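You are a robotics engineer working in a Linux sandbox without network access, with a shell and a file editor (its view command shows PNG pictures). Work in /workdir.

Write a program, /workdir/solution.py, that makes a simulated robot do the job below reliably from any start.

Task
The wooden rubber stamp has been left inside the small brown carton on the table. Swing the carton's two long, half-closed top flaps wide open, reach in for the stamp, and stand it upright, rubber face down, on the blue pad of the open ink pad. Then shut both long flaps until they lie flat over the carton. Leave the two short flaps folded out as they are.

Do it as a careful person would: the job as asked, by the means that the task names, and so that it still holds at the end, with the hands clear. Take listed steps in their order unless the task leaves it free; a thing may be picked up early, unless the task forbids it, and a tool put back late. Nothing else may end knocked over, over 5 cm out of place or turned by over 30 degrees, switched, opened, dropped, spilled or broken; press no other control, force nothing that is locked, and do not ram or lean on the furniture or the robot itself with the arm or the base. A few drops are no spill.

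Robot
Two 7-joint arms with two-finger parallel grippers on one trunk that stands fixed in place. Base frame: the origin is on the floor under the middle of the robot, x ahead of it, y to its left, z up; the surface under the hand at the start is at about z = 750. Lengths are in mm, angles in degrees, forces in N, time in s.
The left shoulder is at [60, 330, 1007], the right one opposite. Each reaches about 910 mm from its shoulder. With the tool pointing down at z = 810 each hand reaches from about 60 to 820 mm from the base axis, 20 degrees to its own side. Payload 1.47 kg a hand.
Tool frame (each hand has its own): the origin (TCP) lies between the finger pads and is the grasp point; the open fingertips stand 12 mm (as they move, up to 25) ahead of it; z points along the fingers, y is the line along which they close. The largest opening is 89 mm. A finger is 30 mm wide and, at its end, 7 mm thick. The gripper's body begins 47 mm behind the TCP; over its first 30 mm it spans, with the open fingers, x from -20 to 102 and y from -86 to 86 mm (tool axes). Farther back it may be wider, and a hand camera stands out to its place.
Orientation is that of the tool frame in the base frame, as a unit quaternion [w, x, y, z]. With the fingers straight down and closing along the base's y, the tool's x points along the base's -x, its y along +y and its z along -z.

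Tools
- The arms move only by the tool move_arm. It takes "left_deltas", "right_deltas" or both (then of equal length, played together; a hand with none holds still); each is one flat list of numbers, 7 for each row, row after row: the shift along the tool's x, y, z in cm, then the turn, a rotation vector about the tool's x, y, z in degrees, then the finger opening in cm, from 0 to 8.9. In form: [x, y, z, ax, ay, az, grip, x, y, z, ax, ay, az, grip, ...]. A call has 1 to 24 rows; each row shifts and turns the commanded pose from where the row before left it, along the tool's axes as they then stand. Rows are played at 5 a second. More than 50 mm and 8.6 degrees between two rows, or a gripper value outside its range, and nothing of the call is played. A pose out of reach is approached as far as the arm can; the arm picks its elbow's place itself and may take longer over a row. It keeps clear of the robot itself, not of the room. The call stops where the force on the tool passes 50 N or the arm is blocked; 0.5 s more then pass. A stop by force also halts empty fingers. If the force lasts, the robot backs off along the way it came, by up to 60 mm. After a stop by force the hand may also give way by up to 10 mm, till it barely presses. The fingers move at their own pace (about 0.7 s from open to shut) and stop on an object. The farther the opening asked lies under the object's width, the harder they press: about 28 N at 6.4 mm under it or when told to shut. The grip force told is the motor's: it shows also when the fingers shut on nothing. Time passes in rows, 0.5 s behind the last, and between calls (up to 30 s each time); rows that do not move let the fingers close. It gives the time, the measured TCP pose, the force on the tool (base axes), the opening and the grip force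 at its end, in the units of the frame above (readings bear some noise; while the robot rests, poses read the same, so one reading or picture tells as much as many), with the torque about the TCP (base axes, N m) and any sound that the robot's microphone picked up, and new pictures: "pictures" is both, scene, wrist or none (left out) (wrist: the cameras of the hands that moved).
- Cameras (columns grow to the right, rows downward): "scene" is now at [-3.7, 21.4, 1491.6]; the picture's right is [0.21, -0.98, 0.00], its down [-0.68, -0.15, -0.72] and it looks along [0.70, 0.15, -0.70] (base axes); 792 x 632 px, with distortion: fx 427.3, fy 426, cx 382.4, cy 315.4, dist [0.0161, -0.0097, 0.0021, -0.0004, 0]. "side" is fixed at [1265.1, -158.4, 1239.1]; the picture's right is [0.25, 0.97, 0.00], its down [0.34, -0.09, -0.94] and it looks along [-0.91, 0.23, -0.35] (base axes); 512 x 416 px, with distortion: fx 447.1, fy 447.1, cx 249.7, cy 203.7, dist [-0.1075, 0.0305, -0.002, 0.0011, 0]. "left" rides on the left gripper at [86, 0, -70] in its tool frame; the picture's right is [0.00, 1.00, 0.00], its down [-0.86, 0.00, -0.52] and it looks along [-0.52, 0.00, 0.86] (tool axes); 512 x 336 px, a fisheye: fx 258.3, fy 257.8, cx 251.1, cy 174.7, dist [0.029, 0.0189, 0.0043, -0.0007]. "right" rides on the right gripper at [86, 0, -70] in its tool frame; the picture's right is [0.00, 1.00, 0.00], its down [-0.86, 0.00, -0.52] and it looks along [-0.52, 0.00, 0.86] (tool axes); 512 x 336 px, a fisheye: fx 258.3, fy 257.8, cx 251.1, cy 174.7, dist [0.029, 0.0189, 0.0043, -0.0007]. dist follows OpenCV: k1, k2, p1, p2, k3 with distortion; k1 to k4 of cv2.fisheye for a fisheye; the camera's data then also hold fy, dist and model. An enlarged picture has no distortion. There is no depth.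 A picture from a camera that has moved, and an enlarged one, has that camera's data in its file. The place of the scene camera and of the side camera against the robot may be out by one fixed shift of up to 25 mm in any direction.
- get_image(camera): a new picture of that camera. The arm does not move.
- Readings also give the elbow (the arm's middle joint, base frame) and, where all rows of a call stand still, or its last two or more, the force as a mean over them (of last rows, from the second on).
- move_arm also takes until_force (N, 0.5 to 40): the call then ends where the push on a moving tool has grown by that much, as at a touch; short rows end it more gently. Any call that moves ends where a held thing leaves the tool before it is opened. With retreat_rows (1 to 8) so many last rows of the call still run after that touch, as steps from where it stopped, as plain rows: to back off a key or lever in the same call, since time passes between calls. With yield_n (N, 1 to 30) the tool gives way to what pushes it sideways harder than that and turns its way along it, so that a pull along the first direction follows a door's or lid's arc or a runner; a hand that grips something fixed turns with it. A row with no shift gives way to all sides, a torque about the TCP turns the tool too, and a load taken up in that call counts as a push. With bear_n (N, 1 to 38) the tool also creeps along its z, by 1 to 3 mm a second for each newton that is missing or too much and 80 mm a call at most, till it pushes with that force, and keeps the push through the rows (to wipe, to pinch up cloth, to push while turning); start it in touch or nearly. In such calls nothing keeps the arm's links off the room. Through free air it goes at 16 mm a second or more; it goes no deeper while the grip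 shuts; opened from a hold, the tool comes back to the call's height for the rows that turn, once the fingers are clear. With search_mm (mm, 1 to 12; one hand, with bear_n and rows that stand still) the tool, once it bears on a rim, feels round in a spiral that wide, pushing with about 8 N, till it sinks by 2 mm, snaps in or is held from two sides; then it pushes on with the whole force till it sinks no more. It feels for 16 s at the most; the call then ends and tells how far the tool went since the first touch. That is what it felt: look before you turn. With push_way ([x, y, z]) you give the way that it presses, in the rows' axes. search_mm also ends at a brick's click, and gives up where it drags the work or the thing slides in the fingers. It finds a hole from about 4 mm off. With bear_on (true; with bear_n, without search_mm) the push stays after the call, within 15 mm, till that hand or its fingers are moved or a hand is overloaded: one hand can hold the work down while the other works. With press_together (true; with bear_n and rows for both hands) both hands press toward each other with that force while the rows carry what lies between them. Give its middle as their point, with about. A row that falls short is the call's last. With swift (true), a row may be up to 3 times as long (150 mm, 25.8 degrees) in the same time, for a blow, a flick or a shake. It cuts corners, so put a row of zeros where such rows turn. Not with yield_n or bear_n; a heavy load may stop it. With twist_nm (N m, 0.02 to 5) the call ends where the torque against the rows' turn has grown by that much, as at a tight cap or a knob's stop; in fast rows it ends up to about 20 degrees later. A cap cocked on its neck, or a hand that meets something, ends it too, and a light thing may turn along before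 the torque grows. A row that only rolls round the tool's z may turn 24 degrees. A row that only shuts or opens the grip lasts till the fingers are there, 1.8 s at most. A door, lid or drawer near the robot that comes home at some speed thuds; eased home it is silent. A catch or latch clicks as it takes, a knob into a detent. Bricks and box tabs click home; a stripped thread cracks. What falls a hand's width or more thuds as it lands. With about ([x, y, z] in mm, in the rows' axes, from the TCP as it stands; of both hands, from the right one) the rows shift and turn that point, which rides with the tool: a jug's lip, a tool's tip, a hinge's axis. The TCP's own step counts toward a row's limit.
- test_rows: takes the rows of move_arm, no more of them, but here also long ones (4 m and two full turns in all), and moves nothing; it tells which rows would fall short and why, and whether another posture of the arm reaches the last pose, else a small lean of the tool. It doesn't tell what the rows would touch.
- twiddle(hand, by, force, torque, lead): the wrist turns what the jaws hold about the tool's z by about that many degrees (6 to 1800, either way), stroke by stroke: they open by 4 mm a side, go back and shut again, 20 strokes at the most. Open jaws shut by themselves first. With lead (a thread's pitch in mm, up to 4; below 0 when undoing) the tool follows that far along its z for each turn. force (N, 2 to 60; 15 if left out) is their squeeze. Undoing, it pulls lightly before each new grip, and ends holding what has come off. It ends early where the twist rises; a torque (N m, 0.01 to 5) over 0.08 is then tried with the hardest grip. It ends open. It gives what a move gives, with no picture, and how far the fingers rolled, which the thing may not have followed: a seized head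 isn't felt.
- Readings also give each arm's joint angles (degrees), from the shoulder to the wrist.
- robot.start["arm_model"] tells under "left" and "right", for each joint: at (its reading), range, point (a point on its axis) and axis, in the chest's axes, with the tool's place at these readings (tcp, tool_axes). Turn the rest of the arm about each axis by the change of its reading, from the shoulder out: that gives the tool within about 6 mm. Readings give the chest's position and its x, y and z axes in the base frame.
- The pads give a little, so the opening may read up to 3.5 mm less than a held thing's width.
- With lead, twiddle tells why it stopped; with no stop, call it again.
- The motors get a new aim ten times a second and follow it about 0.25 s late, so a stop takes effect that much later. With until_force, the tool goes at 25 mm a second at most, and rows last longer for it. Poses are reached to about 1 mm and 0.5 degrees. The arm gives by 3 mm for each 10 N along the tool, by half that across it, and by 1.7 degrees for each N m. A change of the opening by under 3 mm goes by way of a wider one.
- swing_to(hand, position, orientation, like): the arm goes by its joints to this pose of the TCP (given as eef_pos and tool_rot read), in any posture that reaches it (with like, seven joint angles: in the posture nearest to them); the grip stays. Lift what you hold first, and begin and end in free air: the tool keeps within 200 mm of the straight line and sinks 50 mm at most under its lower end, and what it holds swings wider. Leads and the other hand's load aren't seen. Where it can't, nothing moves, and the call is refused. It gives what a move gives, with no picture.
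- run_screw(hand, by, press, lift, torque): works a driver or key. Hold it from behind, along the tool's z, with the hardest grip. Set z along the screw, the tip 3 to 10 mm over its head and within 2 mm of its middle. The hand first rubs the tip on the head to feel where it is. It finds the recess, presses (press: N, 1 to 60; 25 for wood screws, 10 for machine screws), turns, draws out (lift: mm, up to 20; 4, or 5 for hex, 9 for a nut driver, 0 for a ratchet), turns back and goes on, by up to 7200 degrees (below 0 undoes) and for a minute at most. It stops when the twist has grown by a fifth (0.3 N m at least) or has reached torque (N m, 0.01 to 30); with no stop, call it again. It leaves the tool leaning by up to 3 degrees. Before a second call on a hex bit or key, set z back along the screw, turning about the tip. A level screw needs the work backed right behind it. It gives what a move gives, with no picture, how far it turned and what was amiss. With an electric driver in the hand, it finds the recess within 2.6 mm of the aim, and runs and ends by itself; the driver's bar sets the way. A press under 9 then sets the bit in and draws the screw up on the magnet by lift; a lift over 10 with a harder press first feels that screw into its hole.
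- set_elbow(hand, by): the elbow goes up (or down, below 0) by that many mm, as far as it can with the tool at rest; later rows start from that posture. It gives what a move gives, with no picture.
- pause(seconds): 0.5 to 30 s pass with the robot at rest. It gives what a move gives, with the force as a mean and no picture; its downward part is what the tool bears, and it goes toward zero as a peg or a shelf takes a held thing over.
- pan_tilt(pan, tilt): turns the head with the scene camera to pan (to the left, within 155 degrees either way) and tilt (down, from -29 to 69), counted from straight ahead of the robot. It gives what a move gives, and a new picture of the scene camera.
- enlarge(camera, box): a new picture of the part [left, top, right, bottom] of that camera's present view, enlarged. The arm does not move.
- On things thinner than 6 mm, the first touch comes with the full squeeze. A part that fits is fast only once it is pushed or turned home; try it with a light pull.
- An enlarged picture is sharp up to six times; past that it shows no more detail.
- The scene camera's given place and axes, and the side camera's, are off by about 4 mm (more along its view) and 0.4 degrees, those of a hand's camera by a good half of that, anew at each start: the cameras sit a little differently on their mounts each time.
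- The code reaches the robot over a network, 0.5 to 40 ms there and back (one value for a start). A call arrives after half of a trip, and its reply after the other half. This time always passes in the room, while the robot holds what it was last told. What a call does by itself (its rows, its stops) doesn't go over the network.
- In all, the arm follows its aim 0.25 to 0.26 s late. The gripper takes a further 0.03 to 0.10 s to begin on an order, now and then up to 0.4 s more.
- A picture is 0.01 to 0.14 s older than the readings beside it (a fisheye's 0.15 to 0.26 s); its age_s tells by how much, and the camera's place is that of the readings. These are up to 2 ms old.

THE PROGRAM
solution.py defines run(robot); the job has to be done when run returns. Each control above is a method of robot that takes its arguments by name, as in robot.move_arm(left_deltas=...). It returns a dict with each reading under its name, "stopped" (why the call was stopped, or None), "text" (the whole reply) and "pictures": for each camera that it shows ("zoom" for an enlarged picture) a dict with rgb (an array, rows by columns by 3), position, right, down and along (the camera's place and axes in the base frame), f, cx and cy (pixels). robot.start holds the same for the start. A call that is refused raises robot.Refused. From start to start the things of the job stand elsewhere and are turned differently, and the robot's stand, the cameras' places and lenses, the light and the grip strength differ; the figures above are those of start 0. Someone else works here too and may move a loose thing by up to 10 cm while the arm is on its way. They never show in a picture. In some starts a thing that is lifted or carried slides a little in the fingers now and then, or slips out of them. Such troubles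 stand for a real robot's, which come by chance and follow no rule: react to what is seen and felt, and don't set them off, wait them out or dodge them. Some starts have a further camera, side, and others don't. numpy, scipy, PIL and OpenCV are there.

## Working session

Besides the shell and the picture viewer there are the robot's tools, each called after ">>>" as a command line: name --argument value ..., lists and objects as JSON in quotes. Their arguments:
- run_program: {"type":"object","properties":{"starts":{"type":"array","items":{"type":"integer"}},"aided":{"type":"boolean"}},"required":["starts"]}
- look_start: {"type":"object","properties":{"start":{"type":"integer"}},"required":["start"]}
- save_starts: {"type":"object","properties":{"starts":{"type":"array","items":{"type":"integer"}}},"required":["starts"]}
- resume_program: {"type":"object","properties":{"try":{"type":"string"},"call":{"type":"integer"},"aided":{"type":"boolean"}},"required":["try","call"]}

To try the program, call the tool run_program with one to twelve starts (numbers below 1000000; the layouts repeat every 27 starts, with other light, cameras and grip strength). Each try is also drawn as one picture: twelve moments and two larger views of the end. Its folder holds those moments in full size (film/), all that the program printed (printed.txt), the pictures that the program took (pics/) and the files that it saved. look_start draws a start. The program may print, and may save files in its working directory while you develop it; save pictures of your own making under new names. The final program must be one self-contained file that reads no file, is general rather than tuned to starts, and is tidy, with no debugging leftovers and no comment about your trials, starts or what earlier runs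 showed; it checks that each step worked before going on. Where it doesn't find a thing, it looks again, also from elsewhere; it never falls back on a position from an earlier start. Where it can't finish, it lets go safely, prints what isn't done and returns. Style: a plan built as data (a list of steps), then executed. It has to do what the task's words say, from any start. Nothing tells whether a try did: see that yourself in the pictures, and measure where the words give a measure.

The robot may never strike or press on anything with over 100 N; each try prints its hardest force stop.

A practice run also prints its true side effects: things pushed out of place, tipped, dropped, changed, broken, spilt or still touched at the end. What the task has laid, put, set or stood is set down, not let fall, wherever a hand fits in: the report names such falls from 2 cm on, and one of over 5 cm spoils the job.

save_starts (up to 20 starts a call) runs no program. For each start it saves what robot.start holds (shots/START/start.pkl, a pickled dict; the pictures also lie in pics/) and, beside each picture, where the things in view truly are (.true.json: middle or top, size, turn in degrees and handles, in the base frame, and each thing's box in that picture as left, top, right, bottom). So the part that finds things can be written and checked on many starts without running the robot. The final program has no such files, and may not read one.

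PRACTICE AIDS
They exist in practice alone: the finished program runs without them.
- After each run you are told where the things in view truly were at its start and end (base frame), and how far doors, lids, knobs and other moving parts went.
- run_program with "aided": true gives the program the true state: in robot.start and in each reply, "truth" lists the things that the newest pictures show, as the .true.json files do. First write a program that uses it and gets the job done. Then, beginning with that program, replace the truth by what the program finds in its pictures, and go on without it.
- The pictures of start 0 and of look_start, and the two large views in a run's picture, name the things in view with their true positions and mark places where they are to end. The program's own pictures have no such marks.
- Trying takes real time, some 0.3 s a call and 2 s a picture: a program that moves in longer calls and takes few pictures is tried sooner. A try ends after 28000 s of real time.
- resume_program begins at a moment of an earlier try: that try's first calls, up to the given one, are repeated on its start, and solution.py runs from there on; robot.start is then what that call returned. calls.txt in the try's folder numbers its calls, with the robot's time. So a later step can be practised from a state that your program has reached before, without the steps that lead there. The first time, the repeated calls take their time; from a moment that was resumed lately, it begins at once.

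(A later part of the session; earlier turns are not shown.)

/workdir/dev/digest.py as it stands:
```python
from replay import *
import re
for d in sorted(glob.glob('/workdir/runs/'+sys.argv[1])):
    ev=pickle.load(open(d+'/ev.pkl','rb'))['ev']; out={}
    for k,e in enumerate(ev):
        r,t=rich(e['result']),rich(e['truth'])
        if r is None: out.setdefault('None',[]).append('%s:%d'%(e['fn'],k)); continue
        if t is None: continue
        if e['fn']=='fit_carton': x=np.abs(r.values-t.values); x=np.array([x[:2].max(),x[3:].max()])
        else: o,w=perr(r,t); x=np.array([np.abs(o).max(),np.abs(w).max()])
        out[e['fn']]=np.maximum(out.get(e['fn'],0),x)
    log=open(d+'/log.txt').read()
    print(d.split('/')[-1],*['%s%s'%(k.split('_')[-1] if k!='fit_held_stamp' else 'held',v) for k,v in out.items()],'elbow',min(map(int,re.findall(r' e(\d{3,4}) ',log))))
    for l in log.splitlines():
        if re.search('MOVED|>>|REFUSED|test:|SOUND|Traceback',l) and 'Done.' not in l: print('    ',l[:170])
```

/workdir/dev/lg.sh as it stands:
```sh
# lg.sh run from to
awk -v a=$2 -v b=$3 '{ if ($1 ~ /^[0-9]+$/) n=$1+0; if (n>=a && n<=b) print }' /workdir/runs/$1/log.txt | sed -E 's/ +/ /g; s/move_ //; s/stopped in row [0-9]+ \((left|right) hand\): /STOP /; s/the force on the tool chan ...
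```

>>> run_program --starts '[1099,1100,1102,1103,1104,1105,1106]' --aided true

```text
start 1099: the program ran to its end; ended at 83 s after 49 calls; force stops 0; side effects: none; picture: runs/029_start1099/film.png
truly, at the start (base frame, mm): small carton front flap middle [650.0, -199.0, 911.0], turned to 42.0 degrees (shut 0.0, open 170.0); small carton back flap middle [650.0, -81.0, 911.0], turned to 42.0 degrees (shut 0.0, open 170.0); rubber stamp middle [650.0, -140.0, 790.0], turned -90.0 degrees; ink pad top [601.0, 321.0, 764.0], turned -151.0 degrees; small carton left flap middle [485.0, -140.0, 880.0], turned to 170.0 degrees (shut 0.0, open 170.0); top blue notebook cover middle [456.0, 413.0, 912.0], turned to -0.0 degrees (shut 0.0, open 178.0); notebook middle [456.0, 411.0, 909.0], turned -86.0 degrees; notebook middle [453.0, 407.0, 903.0], turned -87.0 degrees; notebook middle [448.0, 405.0, 896.0], turned -86.0 degrees; wire nippers middle [420.0, 185.0, 754.0], turned -94.0 degrees; notebook middle [451.0, 400.0, 890.0], turned -86.0 degrees; notebook middle [451.0, 398.0, 883.0], turned -85.0 degrees; blue nipper grip middle [453.0, 180.0, 754.0], turned to 22.0 degrees (shut 22.0, open 0.0); notebook middle [452.0, 395.0, 877.0], turned -85.0 degrees; notebook middle [453.0, 394.0, 870.0], turned -86.0 degrees
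truly, at the end (base frame, mm): small carton front flap middle [650.0, -273.0, 888.0], turned to 166.1 degrees (shut 0.0, open 170.0); small carton back flap middle [650.0, -7.0, 889.0], turned to 165.9 degrees (shut 0.0, open 170.0); rubber stamp middle [650.0, -140.0, 790.0], turned -90.0 degrees; ink pad top [601.0, 321.0, 764.0], turned -151.0 degrees; top blue notebook cover middle [456.0, 413.0, 912.0], turned to -0.0 degrees (shut 0.0, open 178.0); notebook middle [456.0, 411.0, 909.0], turned -86.0 degrees; notebook middle [453.0, 407.0, 903.0], turned -87.0 degrees; notebook middle [448.0, 405.0, 896.0], turned -86.0 degrees; notebook middle [451.0, 400.0, 890.0], turned -86.0 degrees; notebook middle [451.0, 398.0, 883.0], turned -85.0 degrees; notebook middle [452.0, 395.0, 877.0], turned -85.0 degrees; notebook middle [453.0, 394.0, 870.0], turned -86.0 degrees; notebook middle [450.0, 390.0, 864.0], turned -86.0 degrees; small carton left flap middle [485.0, -140.0, 880.0], turned to 170.0 degrees (shut 0.0, open 170.0); notebook middle [453.0, 389.0, 857.0], turned -85.0 degrees; notebook middle [450.0, 384.0, 851.0], turned -85.0 degrees
truly, parts that move: small carton front flap turns from 0 (shut) to 170 (open) degrees: 42 at the start, 42 to 166.1 on the way, 166.1 at the end; small carton back flap turns from 0 (shut) to 170 (open) degrees: 42 at the start, 41.9 to 165.9 on the way, 165.9 at the end; small carton left flap turns from 0 (shut) to 170 (open) degrees: 170 at the start, 170 to 170 on the way, 170 at the end; top blue notebook cover turns from 0 (shut) to 178 (open) degrees: -0 at the start, -0 to -0 on the way, -0 at the end; blue nipper grip turns from 22 (shut) to 0 (open) degrees: 22 at the start, 22 to 22 on the way, 22 at the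 end; small carton right flap turns from 0 (shut) to 170 (open) degrees: 170 at the start, 170 to 170 on the way, 170 at the end; red nipper grip turns from 22 (shut) to 0 (open) degrees: 22 at the start, 22 to 22 on the way, 22 at the end; top pink notebook cover turns from 0 (shut) to 178 (open) degrees: -0 at the start, -0 to -0 on the way, -0 at the end
swing both long flaps wide open: there is no free way for the hand
swing both long flaps wide open: there is no free way for the hand
swing both long flaps wide open: there is no free way for the hand
swing both long flaps wide open: there is no free way for the hand
swing both long flaps wide open: there is no free way for the hand
swing both long flaps wide open: there is no free way for the hand
swing both long flaps wide open: there is no free way for the hand
Not done: swing both long flaps wide open; stand the stamp on the ink pad; shut both long flaps; leave the stamp standing on the ink pad.

start 1100: the program ran to its end; ended at 247 s after 148 calls; force stops 0; side effects: none; picture: runs/029_start1100/film.png
truly, at the start (base frame, mm): small carton front flap middle [600.0, -199.0, 911.0], turned to 42.0 degrees (shut 0.0, open 170.0); small carton back flap middle [600.0, -81.0, 911.0], turned to 42.0 degrees (shut 0.0, open 170.0); rubber stamp middle [600.0, -140.0, 790.0], turned -90.0 degrees; ink pad top [773.0, 171.0, 764.0], turned 149.0 degrees; small carton left flap middle [435.0, -140.0, 880.0], turned to 170.0 degrees (shut 0.0, open 170.0); top blue notebook cover middle [406.0, 413.0, 912.0], turned to -0.0 degrees (shut 0.0, open 178.0); notebook middle [406.0, 411.0, 909.0], turned -86.0 degrees; notebook middle [403.0, 407.0, 903.0], turned -87.0 degrees; wire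 nippers middle [370.0, 185.0, 754.0], turned -94.0 degrees; notebook middle [398.0, 405.0, 896.0], turned -86.0 degrees; notebook middle [401.0, 400.0, 890.0], turned -86.0 degrees; blue nipper grip middle [404.0, 180.0, 754.0], turned to 22.0 degrees (shut 22.0, open 0.0); notebook middle [401.0, 398.0, 883.0], turned -85.0 degrees; notebook middle [402.0, 395.0, 877.0], turned -85.0 degrees; notebook middle [403.0, 394.0, 870.0], turned -86.0 degrees; notebook middle [401.0, 390.0, 864.0], turned -86.0 degrees
truly, at the end (base frame, mm): small carton front flap middle [599.0, -185.0, 882.0], turned to -0.0 degrees (shut 0.0, open 170.0); small carton back flap middle [600.0, -93.0, 882.0], turned to -0.0 degrees (shut 0.0, open 170.0); rubber stamp middle [771.0, 171.0, 800.0], turned -32.0 degrees; ink pad top [775.0, 171.0, 764.0], turned 149.0 degrees; small carton left flap middle [435.0, -138.0, 880.0], turned to 170.0 degrees (shut 0.0, open 170.0); ink pad middle [756.0, 140.0, 758.0], turned 149.0 degrees; duster middle [768.0, 303.0, 754.0]; small carton middle [599.0, -139.0, 815.0], turned 0.0 degrees; small carton right flap middle [764.0, -139.0, 880.0], turned to 170.0 degrees (shut 0.0, open 170.0); notebook middle [674.0, 523.0, 948.0], turned -93.0 degrees; top purple notebook cover middle [674.0, 525.0, 951.0], turned to -0.0 degrees (shut 0.0, open 178.0); notebook middle [675.0, 524.0, 935.0], turned -91.0 degrees; notebook middle [677.0, 523.0, 922.0], turned -93.0 degrees; wire nippers middle [657.0, -405.0, 754.0], turned 180.0 degrees; notebook middle [673.0, 520.0, 909.0], turned -91.0 degrees; notebook middle [674.0, 533.0, 942.0], turned 87.0 degrees
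truly, parts that move: small carton front flap turns from 0 (shut) to 170 (open) degrees: 42 at the start, -0 to 165.8 on the way, -0 at the end; small carton back flap turns from 0 (shut) to 170 (open) degrees: 42 at the start, -0 to 165.7 on the way, -0 at the end; small carton left flap turns from 0 (shut) to 170 (open) degrees: 170 at the start, 170 to 170 on the way, 170 at the end; top blue notebook cover turns from 0 (shut) to 178 (open) degrees: -0 at the start, -0 to -0 on the way, -0 at the end; blue nipper grip turns from 22 (shut) to 0 (open) degrees: 22 at the start, 22 to 22 on the way, 22 at the end; small carton right flap turns from 0 (shut) to 170 (open) degrees: 170 at the start, 170 to 170 on the way, 170 at the end; red nipper grip turns from 22 (shut) to 0 (open) degrees: 22 at the start, 22 to 22 on the way, 22 at the end; top pink notebook cover turns from 0 (shut) to 178 (open) degrees: -0 at the start, -0 to -0 on the way, -0 at the end
Done.

start 1102: the program ran to its end; ended at 255 s after 152 calls; force stops 0; side effects: none; picture: runs/029_start1102/film.png
truly, at the start (base frame, mm): small carton front flap middle [600.0, -149.0, 911.0], turned to 42.0 degrees (shut 0.0, open 170.0); small carton back flap middle [600.0, -31.0, 911.0], turned to 42.0 degrees (shut 0.0, open 170.0); rubber stamp middle [600.0, -90.0, 790.0], turned -90.0 degrees; ink pad top [556.0, 187.0, 764.0], turned 178.0 degrees; small carton left flap middle [435.0, -90.0, 880.0], turned to 170.0 degrees (shut 0.0, open 170.0); top blue notebook cover middle [406.0, 463.0, 912.0], turned to -0.0 degrees (shut 0.0, open 178.0); notebook middle [406.0, 461.0, 909.0], turned -86.0 degrees; notebook middle [403.0, 457.0, 903.0], turned -87.0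 degrees; notebook middle [398.0, 455.0, 896.0], turned -86.0 degrees; small carton middle [600.0, -90.0, 815.0], turned 0.0 degrees; notebook middle [401.0, 450.0, 890.0], turned -86.0 degrees; notebook middle [401.0, 448.0, 883.0], turned -85.0 degrees; notebook middle [402.0, 445.0, 877.0], turned -85.0 degrees; wire nippers middle [370.0, 235.0, 754.0], turned -94.0 degrees; notebook middle [403.0, 444.0, 870.0], turned -86.0 degrees; blue nipper grip middle [404.0, 230.0, 754.0], turned to 22.0 degrees (shut 22.0, open 0.0)
truly, at the end (base frame, mm): small carton front flap middle [600.0, -136.0, 882.0], turned to -0.0 degrees (shut 0.0, open 170.0); small carton back flap middle [599.0, -44.0, 882.0], turned to -0.0 degrees (shut 0.0, open 170.0); rubber stamp middle [555.0, 187.0, 800.0], turned 177.0 degrees; ink pad top [556.0, 187.0, 764.0], turned 178.0 degrees; small carton left flap middle [435.0, -91.0, 880.0], turned to 170.0 degrees (shut 0.0, open 170.0); ink pad middle [555.0, 151.0, 758.0], turned 178.0 degrees; blue nipper grip middle [404.0, 230.0, 754.0], turned to 22.0 degrees (shut 22.0, open 0.0); notebook middle [406.0, 461.0, 909.0], turned -86.0 degrees; top blue notebook cover middle [406.0, 463.0, 912.0], turned to -0.0 degrees (shut 0.0, open 178.0); notebook middle [403.0, 457.0, 903.0], turned -87.0 degrees; notebook middle [401.0, 450.0, 890.0], turned -86.0 degrees; notebook middle [398.0, 455.0, 896.0], turned -86.0 degrees; notebook middle [401.0, 448.0, 883.0], turned -85.0 degrees; notebook middle [402.0, 445.0, 877.0], turned -85.0 degrees; notebook middle [403.0, 444.0, 870.0], turned -86.0 degrees; wire nippers middle [370.0, 235.0, 754.0], turned -94.0 degrees
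truly, parts that move: small carton front flap turns from 0 (shut) to 170 (open) degrees: 42 at the start, -0 to 165.8 on the way, -0 at the end; small carton back flap turns from 0 (shut) to 170 (open) degrees: 42 at the start, -0 to 166.2 on the way, -0 at the end; small carton left flap turns from 0 (shut) to 170 (open) degrees: 170 at the start, 170 to 170 on the way, 170 at the end; top blue notebook cover turns from 0 (shut) to 178 (open) degrees: -0 at the start, -0 to -0 on the way, -0 at the end; blue nipper grip turns from 22 (shut) to 0 (open) degrees: 22 at the start, 22 to 22 on the way, 22 at the end; small carton right flap turns from 0 (shut) to 170 (open) degrees: 170 at the start, 170 to 170 on the way, 170 at the end; red nipper grip turns from 22 (shut) to 0 (open) degrees: 22 at the start, 22 to 22 on the way, 22 at the end; top pink notebook cover turns from 0 (shut) to 178 (open) degrees: -0 at the start, -0 to -0 on the way, -0 at the end
Done.

start 1103: the program ran to its end; ended at 246 s after 148 calls; force stops 0; side effects: none; picture: runs/029_start1103/film.png
truly, at the start (base frame, mm): small carton front flap middle [650.0, -149.0, 911.0], turned to 42.0 degrees (shut 0.0, open 170.0); small carton back flap middle [650.0, -31.0, 911.0], turned to 42.0 degrees (shut 0.0, open 170.0); rubber stamp middle [650.0, -90.0, 790.0], turned -90.0 degrees; ink pad top [606.0, 274.0, 764.0], turned 164.0 degrees; small carton left flap middle [485.0, -90.0, 880.0], turned to 170.0 degrees (shut 0.0, open 170.0); wire nippers middle [420.0, 235.0, 754.0], turned -94.0 degrees; blue nipper grip middle [453.0, 230.0, 754.0], turned to 22.0 degrees (shut 22.0, open 0.0); notebook middle [453.0, 457.0, 903.0], turned -87.0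 degrees; notebook middle [451.0, 450.0, 890.0], turned -86.0 degrees; notebook middle [448.0, 455.0, 896.0], turned -86.0 degrees; notebook middle [456.0, 461.0, 909.0], turned -86.0 degrees; top blue notebook cover middle [456.0, 463.0, 912.0], turned to -0.0 degrees (shut 0.0, open 178.0); notebook middle [451.0, 448.0, 883.0], turned -85.0 degrees; notebook middle [452.0, 445.0, 877.0], turned -85.0 degrees; notebook middle [453.0, 444.0, 870.0], turned -86.0 degrees; notebook middle [450.0, 440.0, 864.0], turned -86.0 degrees
truly, at the end (base frame, mm): small carton front flap middle [650.0, -136.0, 882.0], turned to -0.0 degrees (shut 0.0, open 170.0); small carton back flap middle [651.0, -44.0, 882.0], turned to -0.0 degrees (shut 0.0, open 170.0); rubber stamp middle [604.0, 273.0, 800.0], turned -14.0 degrees; ink pad top [606.0, 274.0, 764.0], turned 164.0 degrees; top blue notebook cover middle [456.0, 463.0, 912.0], turned to -0.0 degrees (shut 0.0, open 178.0); notebook middle [456.0, 461.0, 909.0], turned -86.0 degrees; notebook middle [453.0, 457.0, 903.0], turned -87.0 degrees; notebook middle [451.0, 450.0, 890.0], turned -86.0 degrees; notebook middle [448.0, 455.0, 896.0], turned -86.0 degrees; notebook middle [451.0, 448.0, 883.0], turned -85.0 degrees; notebook middle [452.0, 445.0, 877.0], turned -85.0 degrees; notebook middle [453.0, 444.0, 870.0], turned -86.0 degrees; small carton left flap middle [486.0, -89.0, 880.0], turned to 170.0 degrees (shut 0.0, open 170.0); notebook middle [450.0, 440.0, 864.0], turned -86.0 degrees; notebook middle [453.0, 439.0, 857.0], turned -85.0 degrees; notebook middle [450.0, 434.0, 851.0], turned -85.0 degrees
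truly, parts that move: small carton front flap turns from 0 (shut) to 170 (open) degrees: 42 at the start, -0 to 166.1 on the way, -0 at the end; small carton back flap turns from 0 (shut) to 170 (open) degrees: 42 at the start, -0 to 166 on the way, -0 at the end; small carton left flap turns from 0 (shut) to 170 (open) degrees: 170 at the start, 170 to 170 on the way, 170 at the end; blue nipper grip turns from 22 (shut) to 0 (open) degrees: 22 at the start, 22 to 22 on the way, 22 at the end; top blue notebook cover turns from 0 (shut) to 178 (open) degrees: -0 at the start, -0 to -0 on the way, -0 at the end; small carton right flap turns from 0 (shut) to 170 (open) degrees: 170 at the start, 170 to 170 on the way, 170 at the end; red nipper grip turns from 22 (shut) to 0 (open) degrees: 22 at the start, 22 to 22 on the way, 22 at the end; top pink notebook cover turns from 0 (shut) to 178 (open) degrees: -0 at the start, -0 to -0 on the way, -0 at the end
Done.

start 1104: the program ran to its end; ended at 259 s after 156 calls; force stops 0; side effects: none; picture: runs/029_start1104/film.png
truly, at the start (base frame, mm): small carton front flap middle [600.0, -199.0, 911.0], turned to 42.0 degrees (shut 0.0, open 170.0); small carton back flap middle [600.0, -81.0, 911.0], turned to 42.0 degrees (shut 0.0, open 170.0); rubber stamp middle [600.0, -140.0, 790.0], turned -90.0 degrees; ink pad top [484.0, 165.0, 764.0], turned -99.0 degrees; small carton left flap middle [435.0, -140.0, 880.0], turned to 170.0 degrees (shut 0.0, open 170.0); wire nippers middle [370.0, 185.0, 754.0], turned -94.0 degrees; top blue notebook cover middle [406.0, 413.0, 912.0], turned to -0.0 degrees (shut 0.0, open 178.0); notebook middle [406.0, 411.0, 909.0], turned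 -86.0 degrees; notebook middle [403.0, 407.0, 903.0], turned -87.0 degrees; blue nipper grip middle [403.0, 180.0, 754.0], turned to 22.0 degrees (shut 22.0, open 0.0); notebook middle [398.0, 405.0, 896.0], turned -86.0 degrees; notebook middle [401.0, 400.0, 890.0], turned -86.0 degrees; notebook middle [401.0, 398.0, 883.0], turned -85.0 degrees; notebook middle [402.0, 395.0, 877.0], turned -85.0 degrees; notebook middle [403.0, 394.0, 870.0], turned -86.0 degrees; notebook middle [400.0, 390.0, 864.0], turned -86.0 degrees
truly, at the end (base frame, mm): small carton front flap middle [599.0, -183.0, 882.0], turned to -0.0 degrees (shut 0.0, open 170.0); small carton back flap middle [600.0, -91.0, 882.0], turned to -0.0 degrees (shut 0.0, open 170.0); rubber stamp middle [484.0, 166.0, 800.0], turned -96.0 degrees; ink pad top [485.0, 165.0, 764.0], turned -99.0 degrees; small carton left flap middle [435.0, -136.0, 880.0], turned to 170.0 degrees (shut 0.0, open 170.0); notebook middle [406.0, 411.0, 909.0], turned -86.0 degrees; top blue notebook cover middle [406.0, 413.0, 912.0], turned to -0.0 degrees (shut 0.0, open 178.0); notebook middle [403.0, 407.0, 903.0], turned -87.0 degrees; notebook middle [401.0, 400.0, 890.0], turned -86.0 degrees; ink pad middle [520.0, 159.0, 758.0], turned -99.0 degrees; notebook middle [398.0, 405.0, 896.0], turned -86.0 degrees; notebook middle [401.0, 398.0, 883.0], turned -85.0 degrees; notebook middle [402.0, 395.0, 877.0], turned -85.0 degrees; notebook middle [403.0, 394.0, 870.0], turned -86.0 degrees; notebook middle [400.0, 390.0, 864.0], turned -86.0 degrees; notebook middle [403.0, 389.0, 857.0], turned -85.0 degrees
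truly, parts that move: small carton front flap turns from 0 (shut) to 170 (open) degrees: 42 at the start, -0 to 165.4 on the way, -0 at the end; small carton back flap turns from 0 (shut) to 170 (open) degrees: 42 at the start, -0 to 166.8 on the way, -0 at the end; small carton left flap turns from 0 (shut) to 170 (open) degrees: 170 at the start, 170 to 170 on the way, 170 at the end; top blue notebook cover turns from 0 (shut) to 178 (open) degrees: -0 at the start, -0 to -0 on the way, -0 at the end; blue nipper grip turns from 22 (shut) to 0 (open) degrees: 22 at the start, 22 to 22 on the way, 22 at the end; small carton right flap turns from 0 (shut) to 170 (open) degrees: 170 at the start, 170 to 170 on the way, 170 at the end; red nipper grip turns from 22 (shut) to 0 (open) degrees: 22 at the start, 22 to 22 on the way, 22 at the end; top pink notebook cover turns from 0 (shut) to 178 (open) degrees: -0 at the start, -0 to -0 on the way, -0 at the end
Done.

start 1105: the program ran to its end; ended at 260 s after 158 calls; force stops 0; side effects: none; picture: runs/029_start1105/film.png
truly, at the start (base frame, mm): small carton front flap middle [600.0, -149.0, 911.0], turned to 42.0 degrees (shut 0.0, open 170.0); small carton back flap middle [600.0, -31.0, 911.0], turned to 42.0 degrees (shut 0.0, open 170.0); rubber stamp middle [600.0, -90.0, 790.0], turned -90.0 degrees; ink pad top [424.0, 100.0, 764.0], turned -93.0 degrees; small carton left flap middle [435.0, -90.0, 880.0], turned to 170.0 degrees (shut 0.0, open 170.0); small carton middle [600.0, -90.0, 815.0], turned 0.0 degrees; top blue notebook cover middle [406.0, 463.0, 912.0], turned to -0.0 degrees (shut 0.0, open 178.0); notebook middle [406.0, 461.0, 909.0], turned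 -86.0 degrees; notebook middle [403.0, 457.0, 903.0], turned -87.0 degrees; notebook middle [398.0, 455.0, 896.0], turned -86.0 degrees; ink pad middle [460.0, 98.0, 758.0], turned -93.0 degrees; notebook middle [401.0, 450.0, 890.0], turned -86.0 degrees; notebook middle [401.0, 448.0, 883.0], turned -85.0 degrees; wire nippers middle [370.0, 235.0, 754.0], turned -94.0 degrees; notebook middle [402.0, 445.0, 877.0], turned -85.0 degrees; blue nipper grip middle [404.0, 230.0, 754.0], turned to 22.0 degrees (shut 22.0, open 0.0)
truly, at the end (base frame, mm): small carton front flap middle [599.0, -134.0, 882.0], turned to -0.0 degrees (shut 0.0, open 170.0); small carton back flap middle [600.0, -42.0, 882.0], turned to -0.0 degrees (shut 0.0, open 170.0); rubber stamp middle [425.0, 92.0, 800.0], turned -93.0 degrees; ink pad top [424.0, 100.0, 764.0], turned -93.0 degrees; small carton left flap middle [434.0, -87.0, 880.0], turned to 170.0 degrees (shut 0.0, open 170.0); ink pad middle [460.0, 99.0, 758.0], turned -93.0 degrees; small carton middle [599.0, -88.0, 815.0], turned 0.0 degrees; small carton right flap middle [764.0, -89.0, 880.0], turned to 170.0 degrees (shut 0.0, open 170.0); wire nippers middle [370.0, 235.0, 754.0], turned -94.0 degrees; blue nipper grip middle [404.0, 230.0, 754.0], turned to 22.0 degrees (shut 22.0, open 0.0); wire nippers middle [657.0, -355.0, 754.0], turned 180.0 degrees; red nipper grip middle [654.0, -389.0, 754.0], turned to 22.0 degrees (shut 22.0, open 0.0); notebook middle [403.0, 457.0, 903.0], turned -87.0 degrees; notebook middle [406.0, 461.0, 909.0], turned -86.0 degrees; notebook middle [401.0, 450.0, 890.0], turned -86.0 degrees; top blue notebook cover middle [406.0, 463.0, 912.0], turned to -0.0 degrees (shut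 0.0, open 178.0)
truly, parts that move: small carton front flap turns from 0 (shut) to 170 (open) degrees: 42 at the start, -0 to 165.2 on the way, -0 at the end; small carton back flap turns from 0 (shut) to 170 (open) degrees: 42 at the start, -0 to 166.5 on the way, -0 at the end; small carton left flap turns from 0 (shut) to 170 (open) degrees: 170 at the start, 170 to 170 on the way, 170 at the end; top blue notebook cover turns from 0 (shut) to 178 (open) degrees: -0 at the start, -0 to -0 on the way, -0 at the end; blue nipper grip turns from 22 (shut) to 0 (open) degrees: 22 at the start, 22 to 22 on the way, 22 at the end; small carton right flap turns from 0 (shut) to 170 (open) degrees: 170 at the start, 170 to 170 on the way, 170 at the end; red nipper grip turns from 22 (shut) to 0 (open) degrees: 22 at the start, 22 to 22 on the way, 22 at the end; top pink notebook cover turns from 0 (shut) to 178 (open) degrees: -0 at the start, -0 to -0 on the way, -0 at the end
Done.

start 1106: the program ran to its end; ended at 244 s after 148 calls; force stops 0; side effects: none; picture: runs/029_start1106/film.png
truly, at the start (base frame, mm): small carton front flap middle [650.0, -99.0, 911.0], turned to 42.0 degrees (shut 0.0, open 170.0); small carton back flap middle [650.0, 19.0, 911.0], turned to 42.0 degrees (shut 0.0, open 170.0); rubber stamp middle [650.0, -40.0, 790.0], turned -90.0 degrees; ink pad top [658.0, 192.0, 764.0], turned 17.0 degrees; small carton left flap middle [485.0, -40.0, 880.0], turned to 170.0 degrees (shut 0.0, open 170.0)
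truly, at the end (base frame, mm): small carton front flap middle [649.0, -86.0, 882.0], turned to -0.0 degrees (shut 0.0, open 170.0); small carton back flap middle [649.0, 6.0, 882.0], turned to -0.0 degrees (shut 0.0, open 170.0); rubber stamp middle [658.0, 192.0, 800.0], turned -165.0 degrees; ink pad top [658.0, 192.0, 764.0], turned 17.0 degrees; small carton left flap middle [485.0, -40.0, 880.0], turned to 170.0 degrees (shut 0.0, open 170.0); ink pad middle [647.0, 227.0, 758.0], turned 17.0 degrees; small carton middle [649.0, -40.0, 815.0], turned 0.0 degrees; small carton right flap middle [814.0, -40.0, 880.0], turned to 170.0 degrees (shut 0.0, open 170.0); blue nipper grip middle [453.0, 280.0, 754.0], turned to 22.0 degrees (shut 22.0, open 0.0); wire nippers middle [420.0, 285.0, 754.0], turned -94.0 degrees; notebook middle [456.0, 511.0, 909.0], turned -86.0 degrees; wire nippers middle [707.0, -305.0, 754.0], turned 180.0 degrees; top blue notebook cover middle [456.0, 513.0, 912.0], turned to -0.0 degrees (shut 0.0, open 178.0); notebook middle [453.0, 507.0, 903.0], turned -87.0 degrees; notebook middle [451.0, 500.0, 890.0], turned -86.0 degrees; notebook middle [452.0, 495.0, 877.0], turned -85.0 degrees
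truly, parts that move: small carton front flap turns from 0 (shut) to 170 (open) degrees: 42 at the start, -0 to 165.5 on the way, -0 at the end; small carton back flap turns from 0 (shut) to 170 (open) degrees: 42 at the start, -0 to 166.2 on the way, -0 at the end; small carton left flap turns from 0 (shut) to 170 (open) degrees: 170 at the start, 170 to 170 on the way, 170 at the end; top blue notebook cover turns from 0 (shut) to 178 (open) degrees: -0 at the start, -0 to -0 on the way, -0 at the end; small carton right flap turns from 0 (shut) to 170 (open) degrees: 170 at the start, 170 to 170 on the way, 170 at the end; blue nipper grip turns from 22 (shut) to 0 (open) degrees: 22 at the start, 22 to 22 on the way, 22 at the end; red nipper grip turns from 22 (shut) to 0 (open) degrees: 22 at the start, 22 to 22 on the way, 22 at the end; top pink notebook cover turns from 0 (shut) to 178 (open) degrees: -0 at the start, -0 to -0 on the way, -0 at the end
Done.
```

```bash
cd /workdir; python3 dev/digest.py '029*' | grep -v '>>'; bash dev/lg.sh 029_start1099 0 70 200
```

```text
029_start1099 carton[7.4 3. ] pad[4.6 0.3] elbow 1233
029_start1100 carton[2.6 4. ] pad[2.4 1.1] stamp[2.1 0.6] stamp[3.4 3.2] held[2.5 1.5] elbow 1147
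029_start1102 carton[2.2 2. ] pad[2.1 1.3] stamp[2.5 0.6] stamp[2.3 1.3] held[3.1 4.4] elbow 1196
029_start1103 carton[1.5 1.9] pad[3.6 1.2] stamp[2.7 0.4] stamp[2.4 1.1] held[2.1 2.3] elbow 1172
029_start1104 carton[5.6 5. ] pad[5.4 2.5] stamp[4.3 1. ] stamp[4.5 0.4] held[3.4 1.6] elbow 1174
       MOVED rubber stamp [600.0, -139.0, 790.0] [600.0, -135.0, 791.0] -89.0 1 since 71
029_start1105 carton[5. 4.] pad[3.4 0.3] stamp[2.2 0.8] stamp[1.4 0.3] held[2.8 1.8] elbow 1184
029_start1106 carton[4.2 3.1] pad[2.2 0.6] stamp[1.6 0.7] stamp[1.1 0.2] held[2.1 3.2] elbow 1197
== find the carton and the ink pad
 1 4s swing l [ 497 300 1108] h0 t30 w88.8 F1.0 J [ 9 -31 -3 134 -6 46 9] e1286 
 2 7s swing r [ 497 -300 1108] h0 t30 w88.8 F0.8 J [ 10 -31 -4 134 -7 46 10] e1287 
 6 11s l [ 554 17 1098] h-2 t32 w88.8 F0.7 J [ 14 -2 21 110 -13 41 46] e1301 
 8 12s r [ 553 -296 1096] h2 t32 w88.8 F0.4 J [ 16 -20 -13 128 5 39 2] e1300 
 fit_carton 0 err (([ 7.4, 1.1, 0.5, -2. , 0. ]), ([ 650., -140., 0., 42., 42.])) 2.0s
 12 21s l [ 554 313 1070] h0 t31 w88.8 F1.1 J [ 5 -19 -2 131 -4 36 5] e1300 
 fit_pad 1 err [2.9 4.4 0. ] [ 0. 0. -0.3] 0.3s
 fit_pad 2 err [4. 4.6 0. ] [ 0. 0. -0.1] 0.4s
== swing both long flaps wide open
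 16 25s l [ 553 19 1097] h-2 t32 w88.8 F0.9 J [ 12 -2 22 110 -13 41 45] e1303 
 fit_carton 3 err (([ 6.7, 1.8, 0.7, -3. , 0. ]), ([ 650., -140., 0., 42., 42.])) 2.1s
 19 29s r [ 553 -296 1096] h2 t32 w0.1 F1.2 J [ 16 -20 -13 128 5 39 2] e1299 
 21 31s l [ 554 131 1096] h-2 t33 w88.8 F1.2 J [ 9 -13 12 122 -1 38 26] e1303 
 23 33s r [ 617 -141 1003] h1 t24 w0.1 F0.9 J [ 19 6 2 112 -13 39 28] e1290 
 fit_carton 4 err (([ 7.4, -0.2, -0.4, -3. , 0. ]), ([ 650., -140., 0., 42., 42.])) 1.9s
 26 38s r [ 646 -140 940] h0 t24 w0.1 F0.8 J [ 19 15 1 111 -15 31 31] e1274 
 27 47s r [ 649 -305 928] h0 t25 w0.1 F1.0 J [ 5 11 -2 120 -2 24 4] e1284 
 28 48s r [ 648 -304 928] h0 t24 w0.1 F0.7 J [ 5 11 -2 120 -1 24 2] e1284 
 29 49s r [ 618 -306 992] h0 t24 w0.1 F1.3 J [ 5 0 -2 122 -1 33 3] e1300 
 31 51s l [ 553 16 1099] h-2 t32 w88.8 F1.3 J [ 12 -2 23 110 -13 42 46] e1301 
 33 53s r [ 553 -297 1097] h2 t32 w0.1 F1.2 J [ 6 -20 -4 128 10 40 -1] e1299 
 34 54s r [ 553 -297 1097] h2 t32 w88.8 F1.2 J [ 6 -20 -4 128 10 40 -1] e1299 
 fit_carton 5 err (([ 0.5, 0.1, 0.1, -1.9, 1. ]), ([ 650. , -140. , 0. , 41.9, 166. ])) 1.9s
 37 58s r [ 553 -297 1097] h2 t32 w0.0 F0.4 J [ 6 -20 -4 128 10 40 -1] e1298 
 39 61s l [ 552 298 1095] h-2 t33 w88.8 F1.2 J [ 9 -20 -7 129 9 40 -1] e1303 
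 41 64s r [ 611 -139 999] h0 t24 w0.0 F0.7 J [ 9 5 13 114 -16 39 32] e1293 
 fit_carton 6 err (([ 5.6, 0.6, 0.3, -1.9, 1. ]), ([ 650. , -140. , 0. , 41.9, 166. ])) 1.8s
 44 69s r [ 642 -140 936] h0 t24 w0.0 F1.2 J [ 9 15 11 112 -21 31 35] e1275 
 45 78s r [641 27 930] h0 t24 w0.0 F1.2 J [ 26 30 11 90 -29 43 53] e1237 
 46 78s r [640 26 928] h0 t24 w0.0 F0.6 J [ 26 30 11 90 -29 43 53] e1233 
 47 80s r [610 27 992] h0 t24 w0.0 F1.2 J [ 26 22 13 92 -26 49 52] e1260 
>> swing both long flaps wide open: there is no free way for the hand
>> swing both long flaps wide open: there is no free way for the hand
>> swing both long flaps wide open: there is no free way for the hand
>> swing both long flaps wide open: there is no free way for the hand
>> swing both long flaps wide open: there is no free way for the hand
>> swing both long flaps wide open: there is no free way for the hand
>> swing both long flaps wide open: there is no free way for the hand
== let go of the stamp
== take the hands clear
 48 82s l [ 552 298 1095] h-2 t33 w88.8 F1.5 J [ 9 -20 -7 129 9 39 -1] e1303 
 49 83s r [ 610 27 1051] h0 t24 w0.0 F0.4 J [ 26 20 14 85 -24 57 48] e1263 
>> Not done: swing both long flaps wide open; stand the stamp on the ink pad; shut both long flaps; leave the stamp standing on the ink pad.
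END 82.9 [ 650. -140. 0. 165.9 166.1] {'name': 'rubber stamp', 'centre': [650.0, -140.0, 790.0], 'size': [62.0, 32.0, 72.0], 'yaw': -90.0, 'tilt': 0, 'foot_top_z': [754.0, 826.0], 'handles': [[650.0, 
```

```bash
cd /workdir; grep -h MOVED runs/*/log.txt | grep -v 'rubber stamp' | cut -c1-150 | head -20; echo; grep -l MOVED runs/*/log.txt | wc -l; ls runs | wc -l; grep -h 'MOVED rubber' runs/01[0-3]*/log.txt runs/02[5-9]*/log.txt | cut -c1-140 | head -20; cat dev/kin.py | head -60; cat dev/inject.py
```

```text
  MOVED small carton back flap [650.0, -1.0, 880.0] [649.0, -79.0, 946.0] None None since 80
  MOVED small carton back flap [649.0, -79.0, 946.0] [649.0, -115.0, 906.0] None None since 81
  MOVED small carton back flap [649.0, -115.0, 906.0] [645.0, -103.0, 890.0] None None since 82
  MOVED small carton back flap [645.0, -103.0, 890.0] [644.0, -95.0, 880.0] None None since 84
  MOVED small carton back flap [643.0, -97.0, 880.0] [638.0, -88.0, 880.0] None None since 98
  MOVED small carton back flap [650.0, -1.0, 880.0] [649.0, -78.0, 945.0] None None since 101
  MOVED small carton back flap [649.0, -78.0, 945.0] [649.0, -113.0, 905.0] None None since 102
  MOVED small carton back flap [649.0, -113.0, 905.0] [646.0, -101.0, 890.0] None None since 103
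  MOVED small carton back flap [646.0, -101.0, 890.0] [645.0, -94.0, 880.0] None None since 105
  MOVED small carton back flap [645.0, -95.0, 880.0] [640.0, -84.0, 880.0] None None since 119
  MOVED small carton back flap [640.0, -84.0, 880.0] [638.0, -72.0, 880.0] None None since 133
  MOVED small carton back flap [600.0, -49.0, 880.0] [597.0, -55.0, 880.0] None None since 118
  MOVED small carton back flap [599.0, 50.0, 880.0] [595.0, 42.0, 880.0] None None since 139
  MOVED small carton back flap [651.0, -2.0, 880.0] [697.0, -40.0, 899.0] None None since 374
  MOVED small carton back flap [697.0, -40.0, 899.0] [725.0, -120.0, 899.0] None None since 378
  MOVED small carton back flap [725.0, -120.0, 899.0] [726.0, -109.0, 880.0] None None since 379
  MOVED small carton back flap [726.0, -109.0, 880.0] [739.0, -153.0, 880.0] None None since 587
  MOVED ink padT [742.0, 135.0, 764.0] [735.0, 139.0, 764.0] 60.0 None since 302
  MOVED ink padT [735.0, 139.0, 764.0] [723.0, 147.0, 764.0] 60.0 None since 303
  MOVED ink padT [663.0, 300.0, 764.0] [662.0, 304.0, 764.0] 90.0 None since 107

20
123
  MOVED rubber stamp [650.0, -89.0, 790.0] [650.0, -85.0, 791.0] -89.0 1 since 68
  MOVED rubber stamp [685.0, 165.0, 805.0] [679.0, 159.0, 800.0] -90.0 0 since 138
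  MOVED rubber stamp [600.0, -139.0, 790.0] [600.0, -135.0, 791.0] -89.0 1 since 71
import pickle,numpy as np
from scipy.spatial.transform import Rotation as Rot
np.set_printoptions(precision=1,suppress=True)
d=pickle.load(open('shots/0/start.pkl','rb'))
def fk(m,q):
    R=np.eye(3);t=np.zeros(3);pts=[];axs=[]
    for a,p,dq in zip(m['axis'],m['point'],np.array(q)-m['at']):
        a=np.array(a)/np.linalg.norm(a);p=np.array(p)
        pts.append(R@p+t);axs.append(R@a)
        Q=Rot.from_rotvec(a*dq,degrees=True).as_matrix()
        t=t+R@(p-Q@p);R=R@Q
    return R@m['tcp']+t,R@np.array(m['tool_axes']).T,np.array(pts),np.array(axs)
for h in('left','right'):
    m=d['arm_model'][h]
    p,R,pts,axs=fk(m,[0]*7); print(h,p,R,pts,axs,sep='\n')
    for q4 in (0,10,20,25,30,40,60,90,120,150,170,180):
        p,R,pts,axs=fk(m,[0,0,0,q4,0,0,0]); print(q4,round(np.linalg.norm(pts[4]-pts[0]),1),end='; ')
# ---- fault injection (dev only): FAULTS maps a start number to a list of faults
import os, re
_START = int(re.findall(r'start(\d+)', os.getcwd())[-1]) if re.search(r'start\d+', os.getcwd()) else None
_F = {}
_init = Job.__init__
def _job_init(self, robot):
    _init(self, robot)
    key = int(round(sum(robot.start['left_eef_pos']) * 10 + sum(robot.start['right_eef_pos']) * 10))
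    _F.update(FAULTS.get(_START) or FAULTS.get(key) or {}); _say('FAULTS', _START, key, _F)
Job.__init__ = _job_init
_travel = Arms.travel
def _drop(self, side, turn):
    if turn: self.follow({side: [self.pose(side) @ spin('y', turn)]})
    self.grip(side, 60); self.grip(side, 0); _say('INJECT drop at', _desc(self.pose(side)))
    raise Snag('injected drop')
def travel(self, side, target, room, load=NO_BOXES, then=()):
    if len(load) and _F.get('drop'):
        share, turn = _F['drop'].pop(0)
        path = self._crossing(side, target, room, np.concatenate([hand_boxes(31), load]))
        poses = subdivide(path[:2], 10, 4)
        self.follow({side: [path[0], poses[int(share * (len(poses) - 1))]]})
        _drop(self, side, turn)
    return _travel(self, side, target, room, load, then)
Arms.travel = travel
_survey, _pick, _swing = survey, pick_stamp, swing_flaps
_take = Route.take
def take(self, stamp):
    if _F.get('refuse') and stamp[2, 2] < 0.9:
        _F['refuse'] -= 1; _say('INJECT refuse'); return None
    return _take(self, stamp)
Route.take = take
_drag = plan_drag
def plan_drag(stamp, goal, room):
    r = _drag(stamp, goal, room); _say('  drag', r[0], _desc(r[1]), r[2]); return r
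def pick_stamp(job, side, tool, way):
    if _F.get('stamp'):
        d = _F.pop('stamp'); job.stamp = moved(job.stamp, d); tool = moved(tool, d); way = moved(way, d); job.last_place = middle_of(job.stamp); _say('INJECT stamp')
    if _F.get('pad'):
        dx, dy, a = _F.pop('pad'); job.pad = moved(job.pad, (dx, dy, 0)) @ spin('z', a); _say('INJECT pad')
    _pick(job, side, tool, way)
def swing_flaps(job, flaps, goal):
    if _F.get('carton') and _F['carton'][0] == goal:
        _, dx, dy, a = _F.pop('carton'); c = job.carton; job.carton = replace(c, x=c.x + dx, y=c.y + dy, yaw=c.yaw + a); _say('INJECT carton')
    _swing(job, flaps, goal)
```

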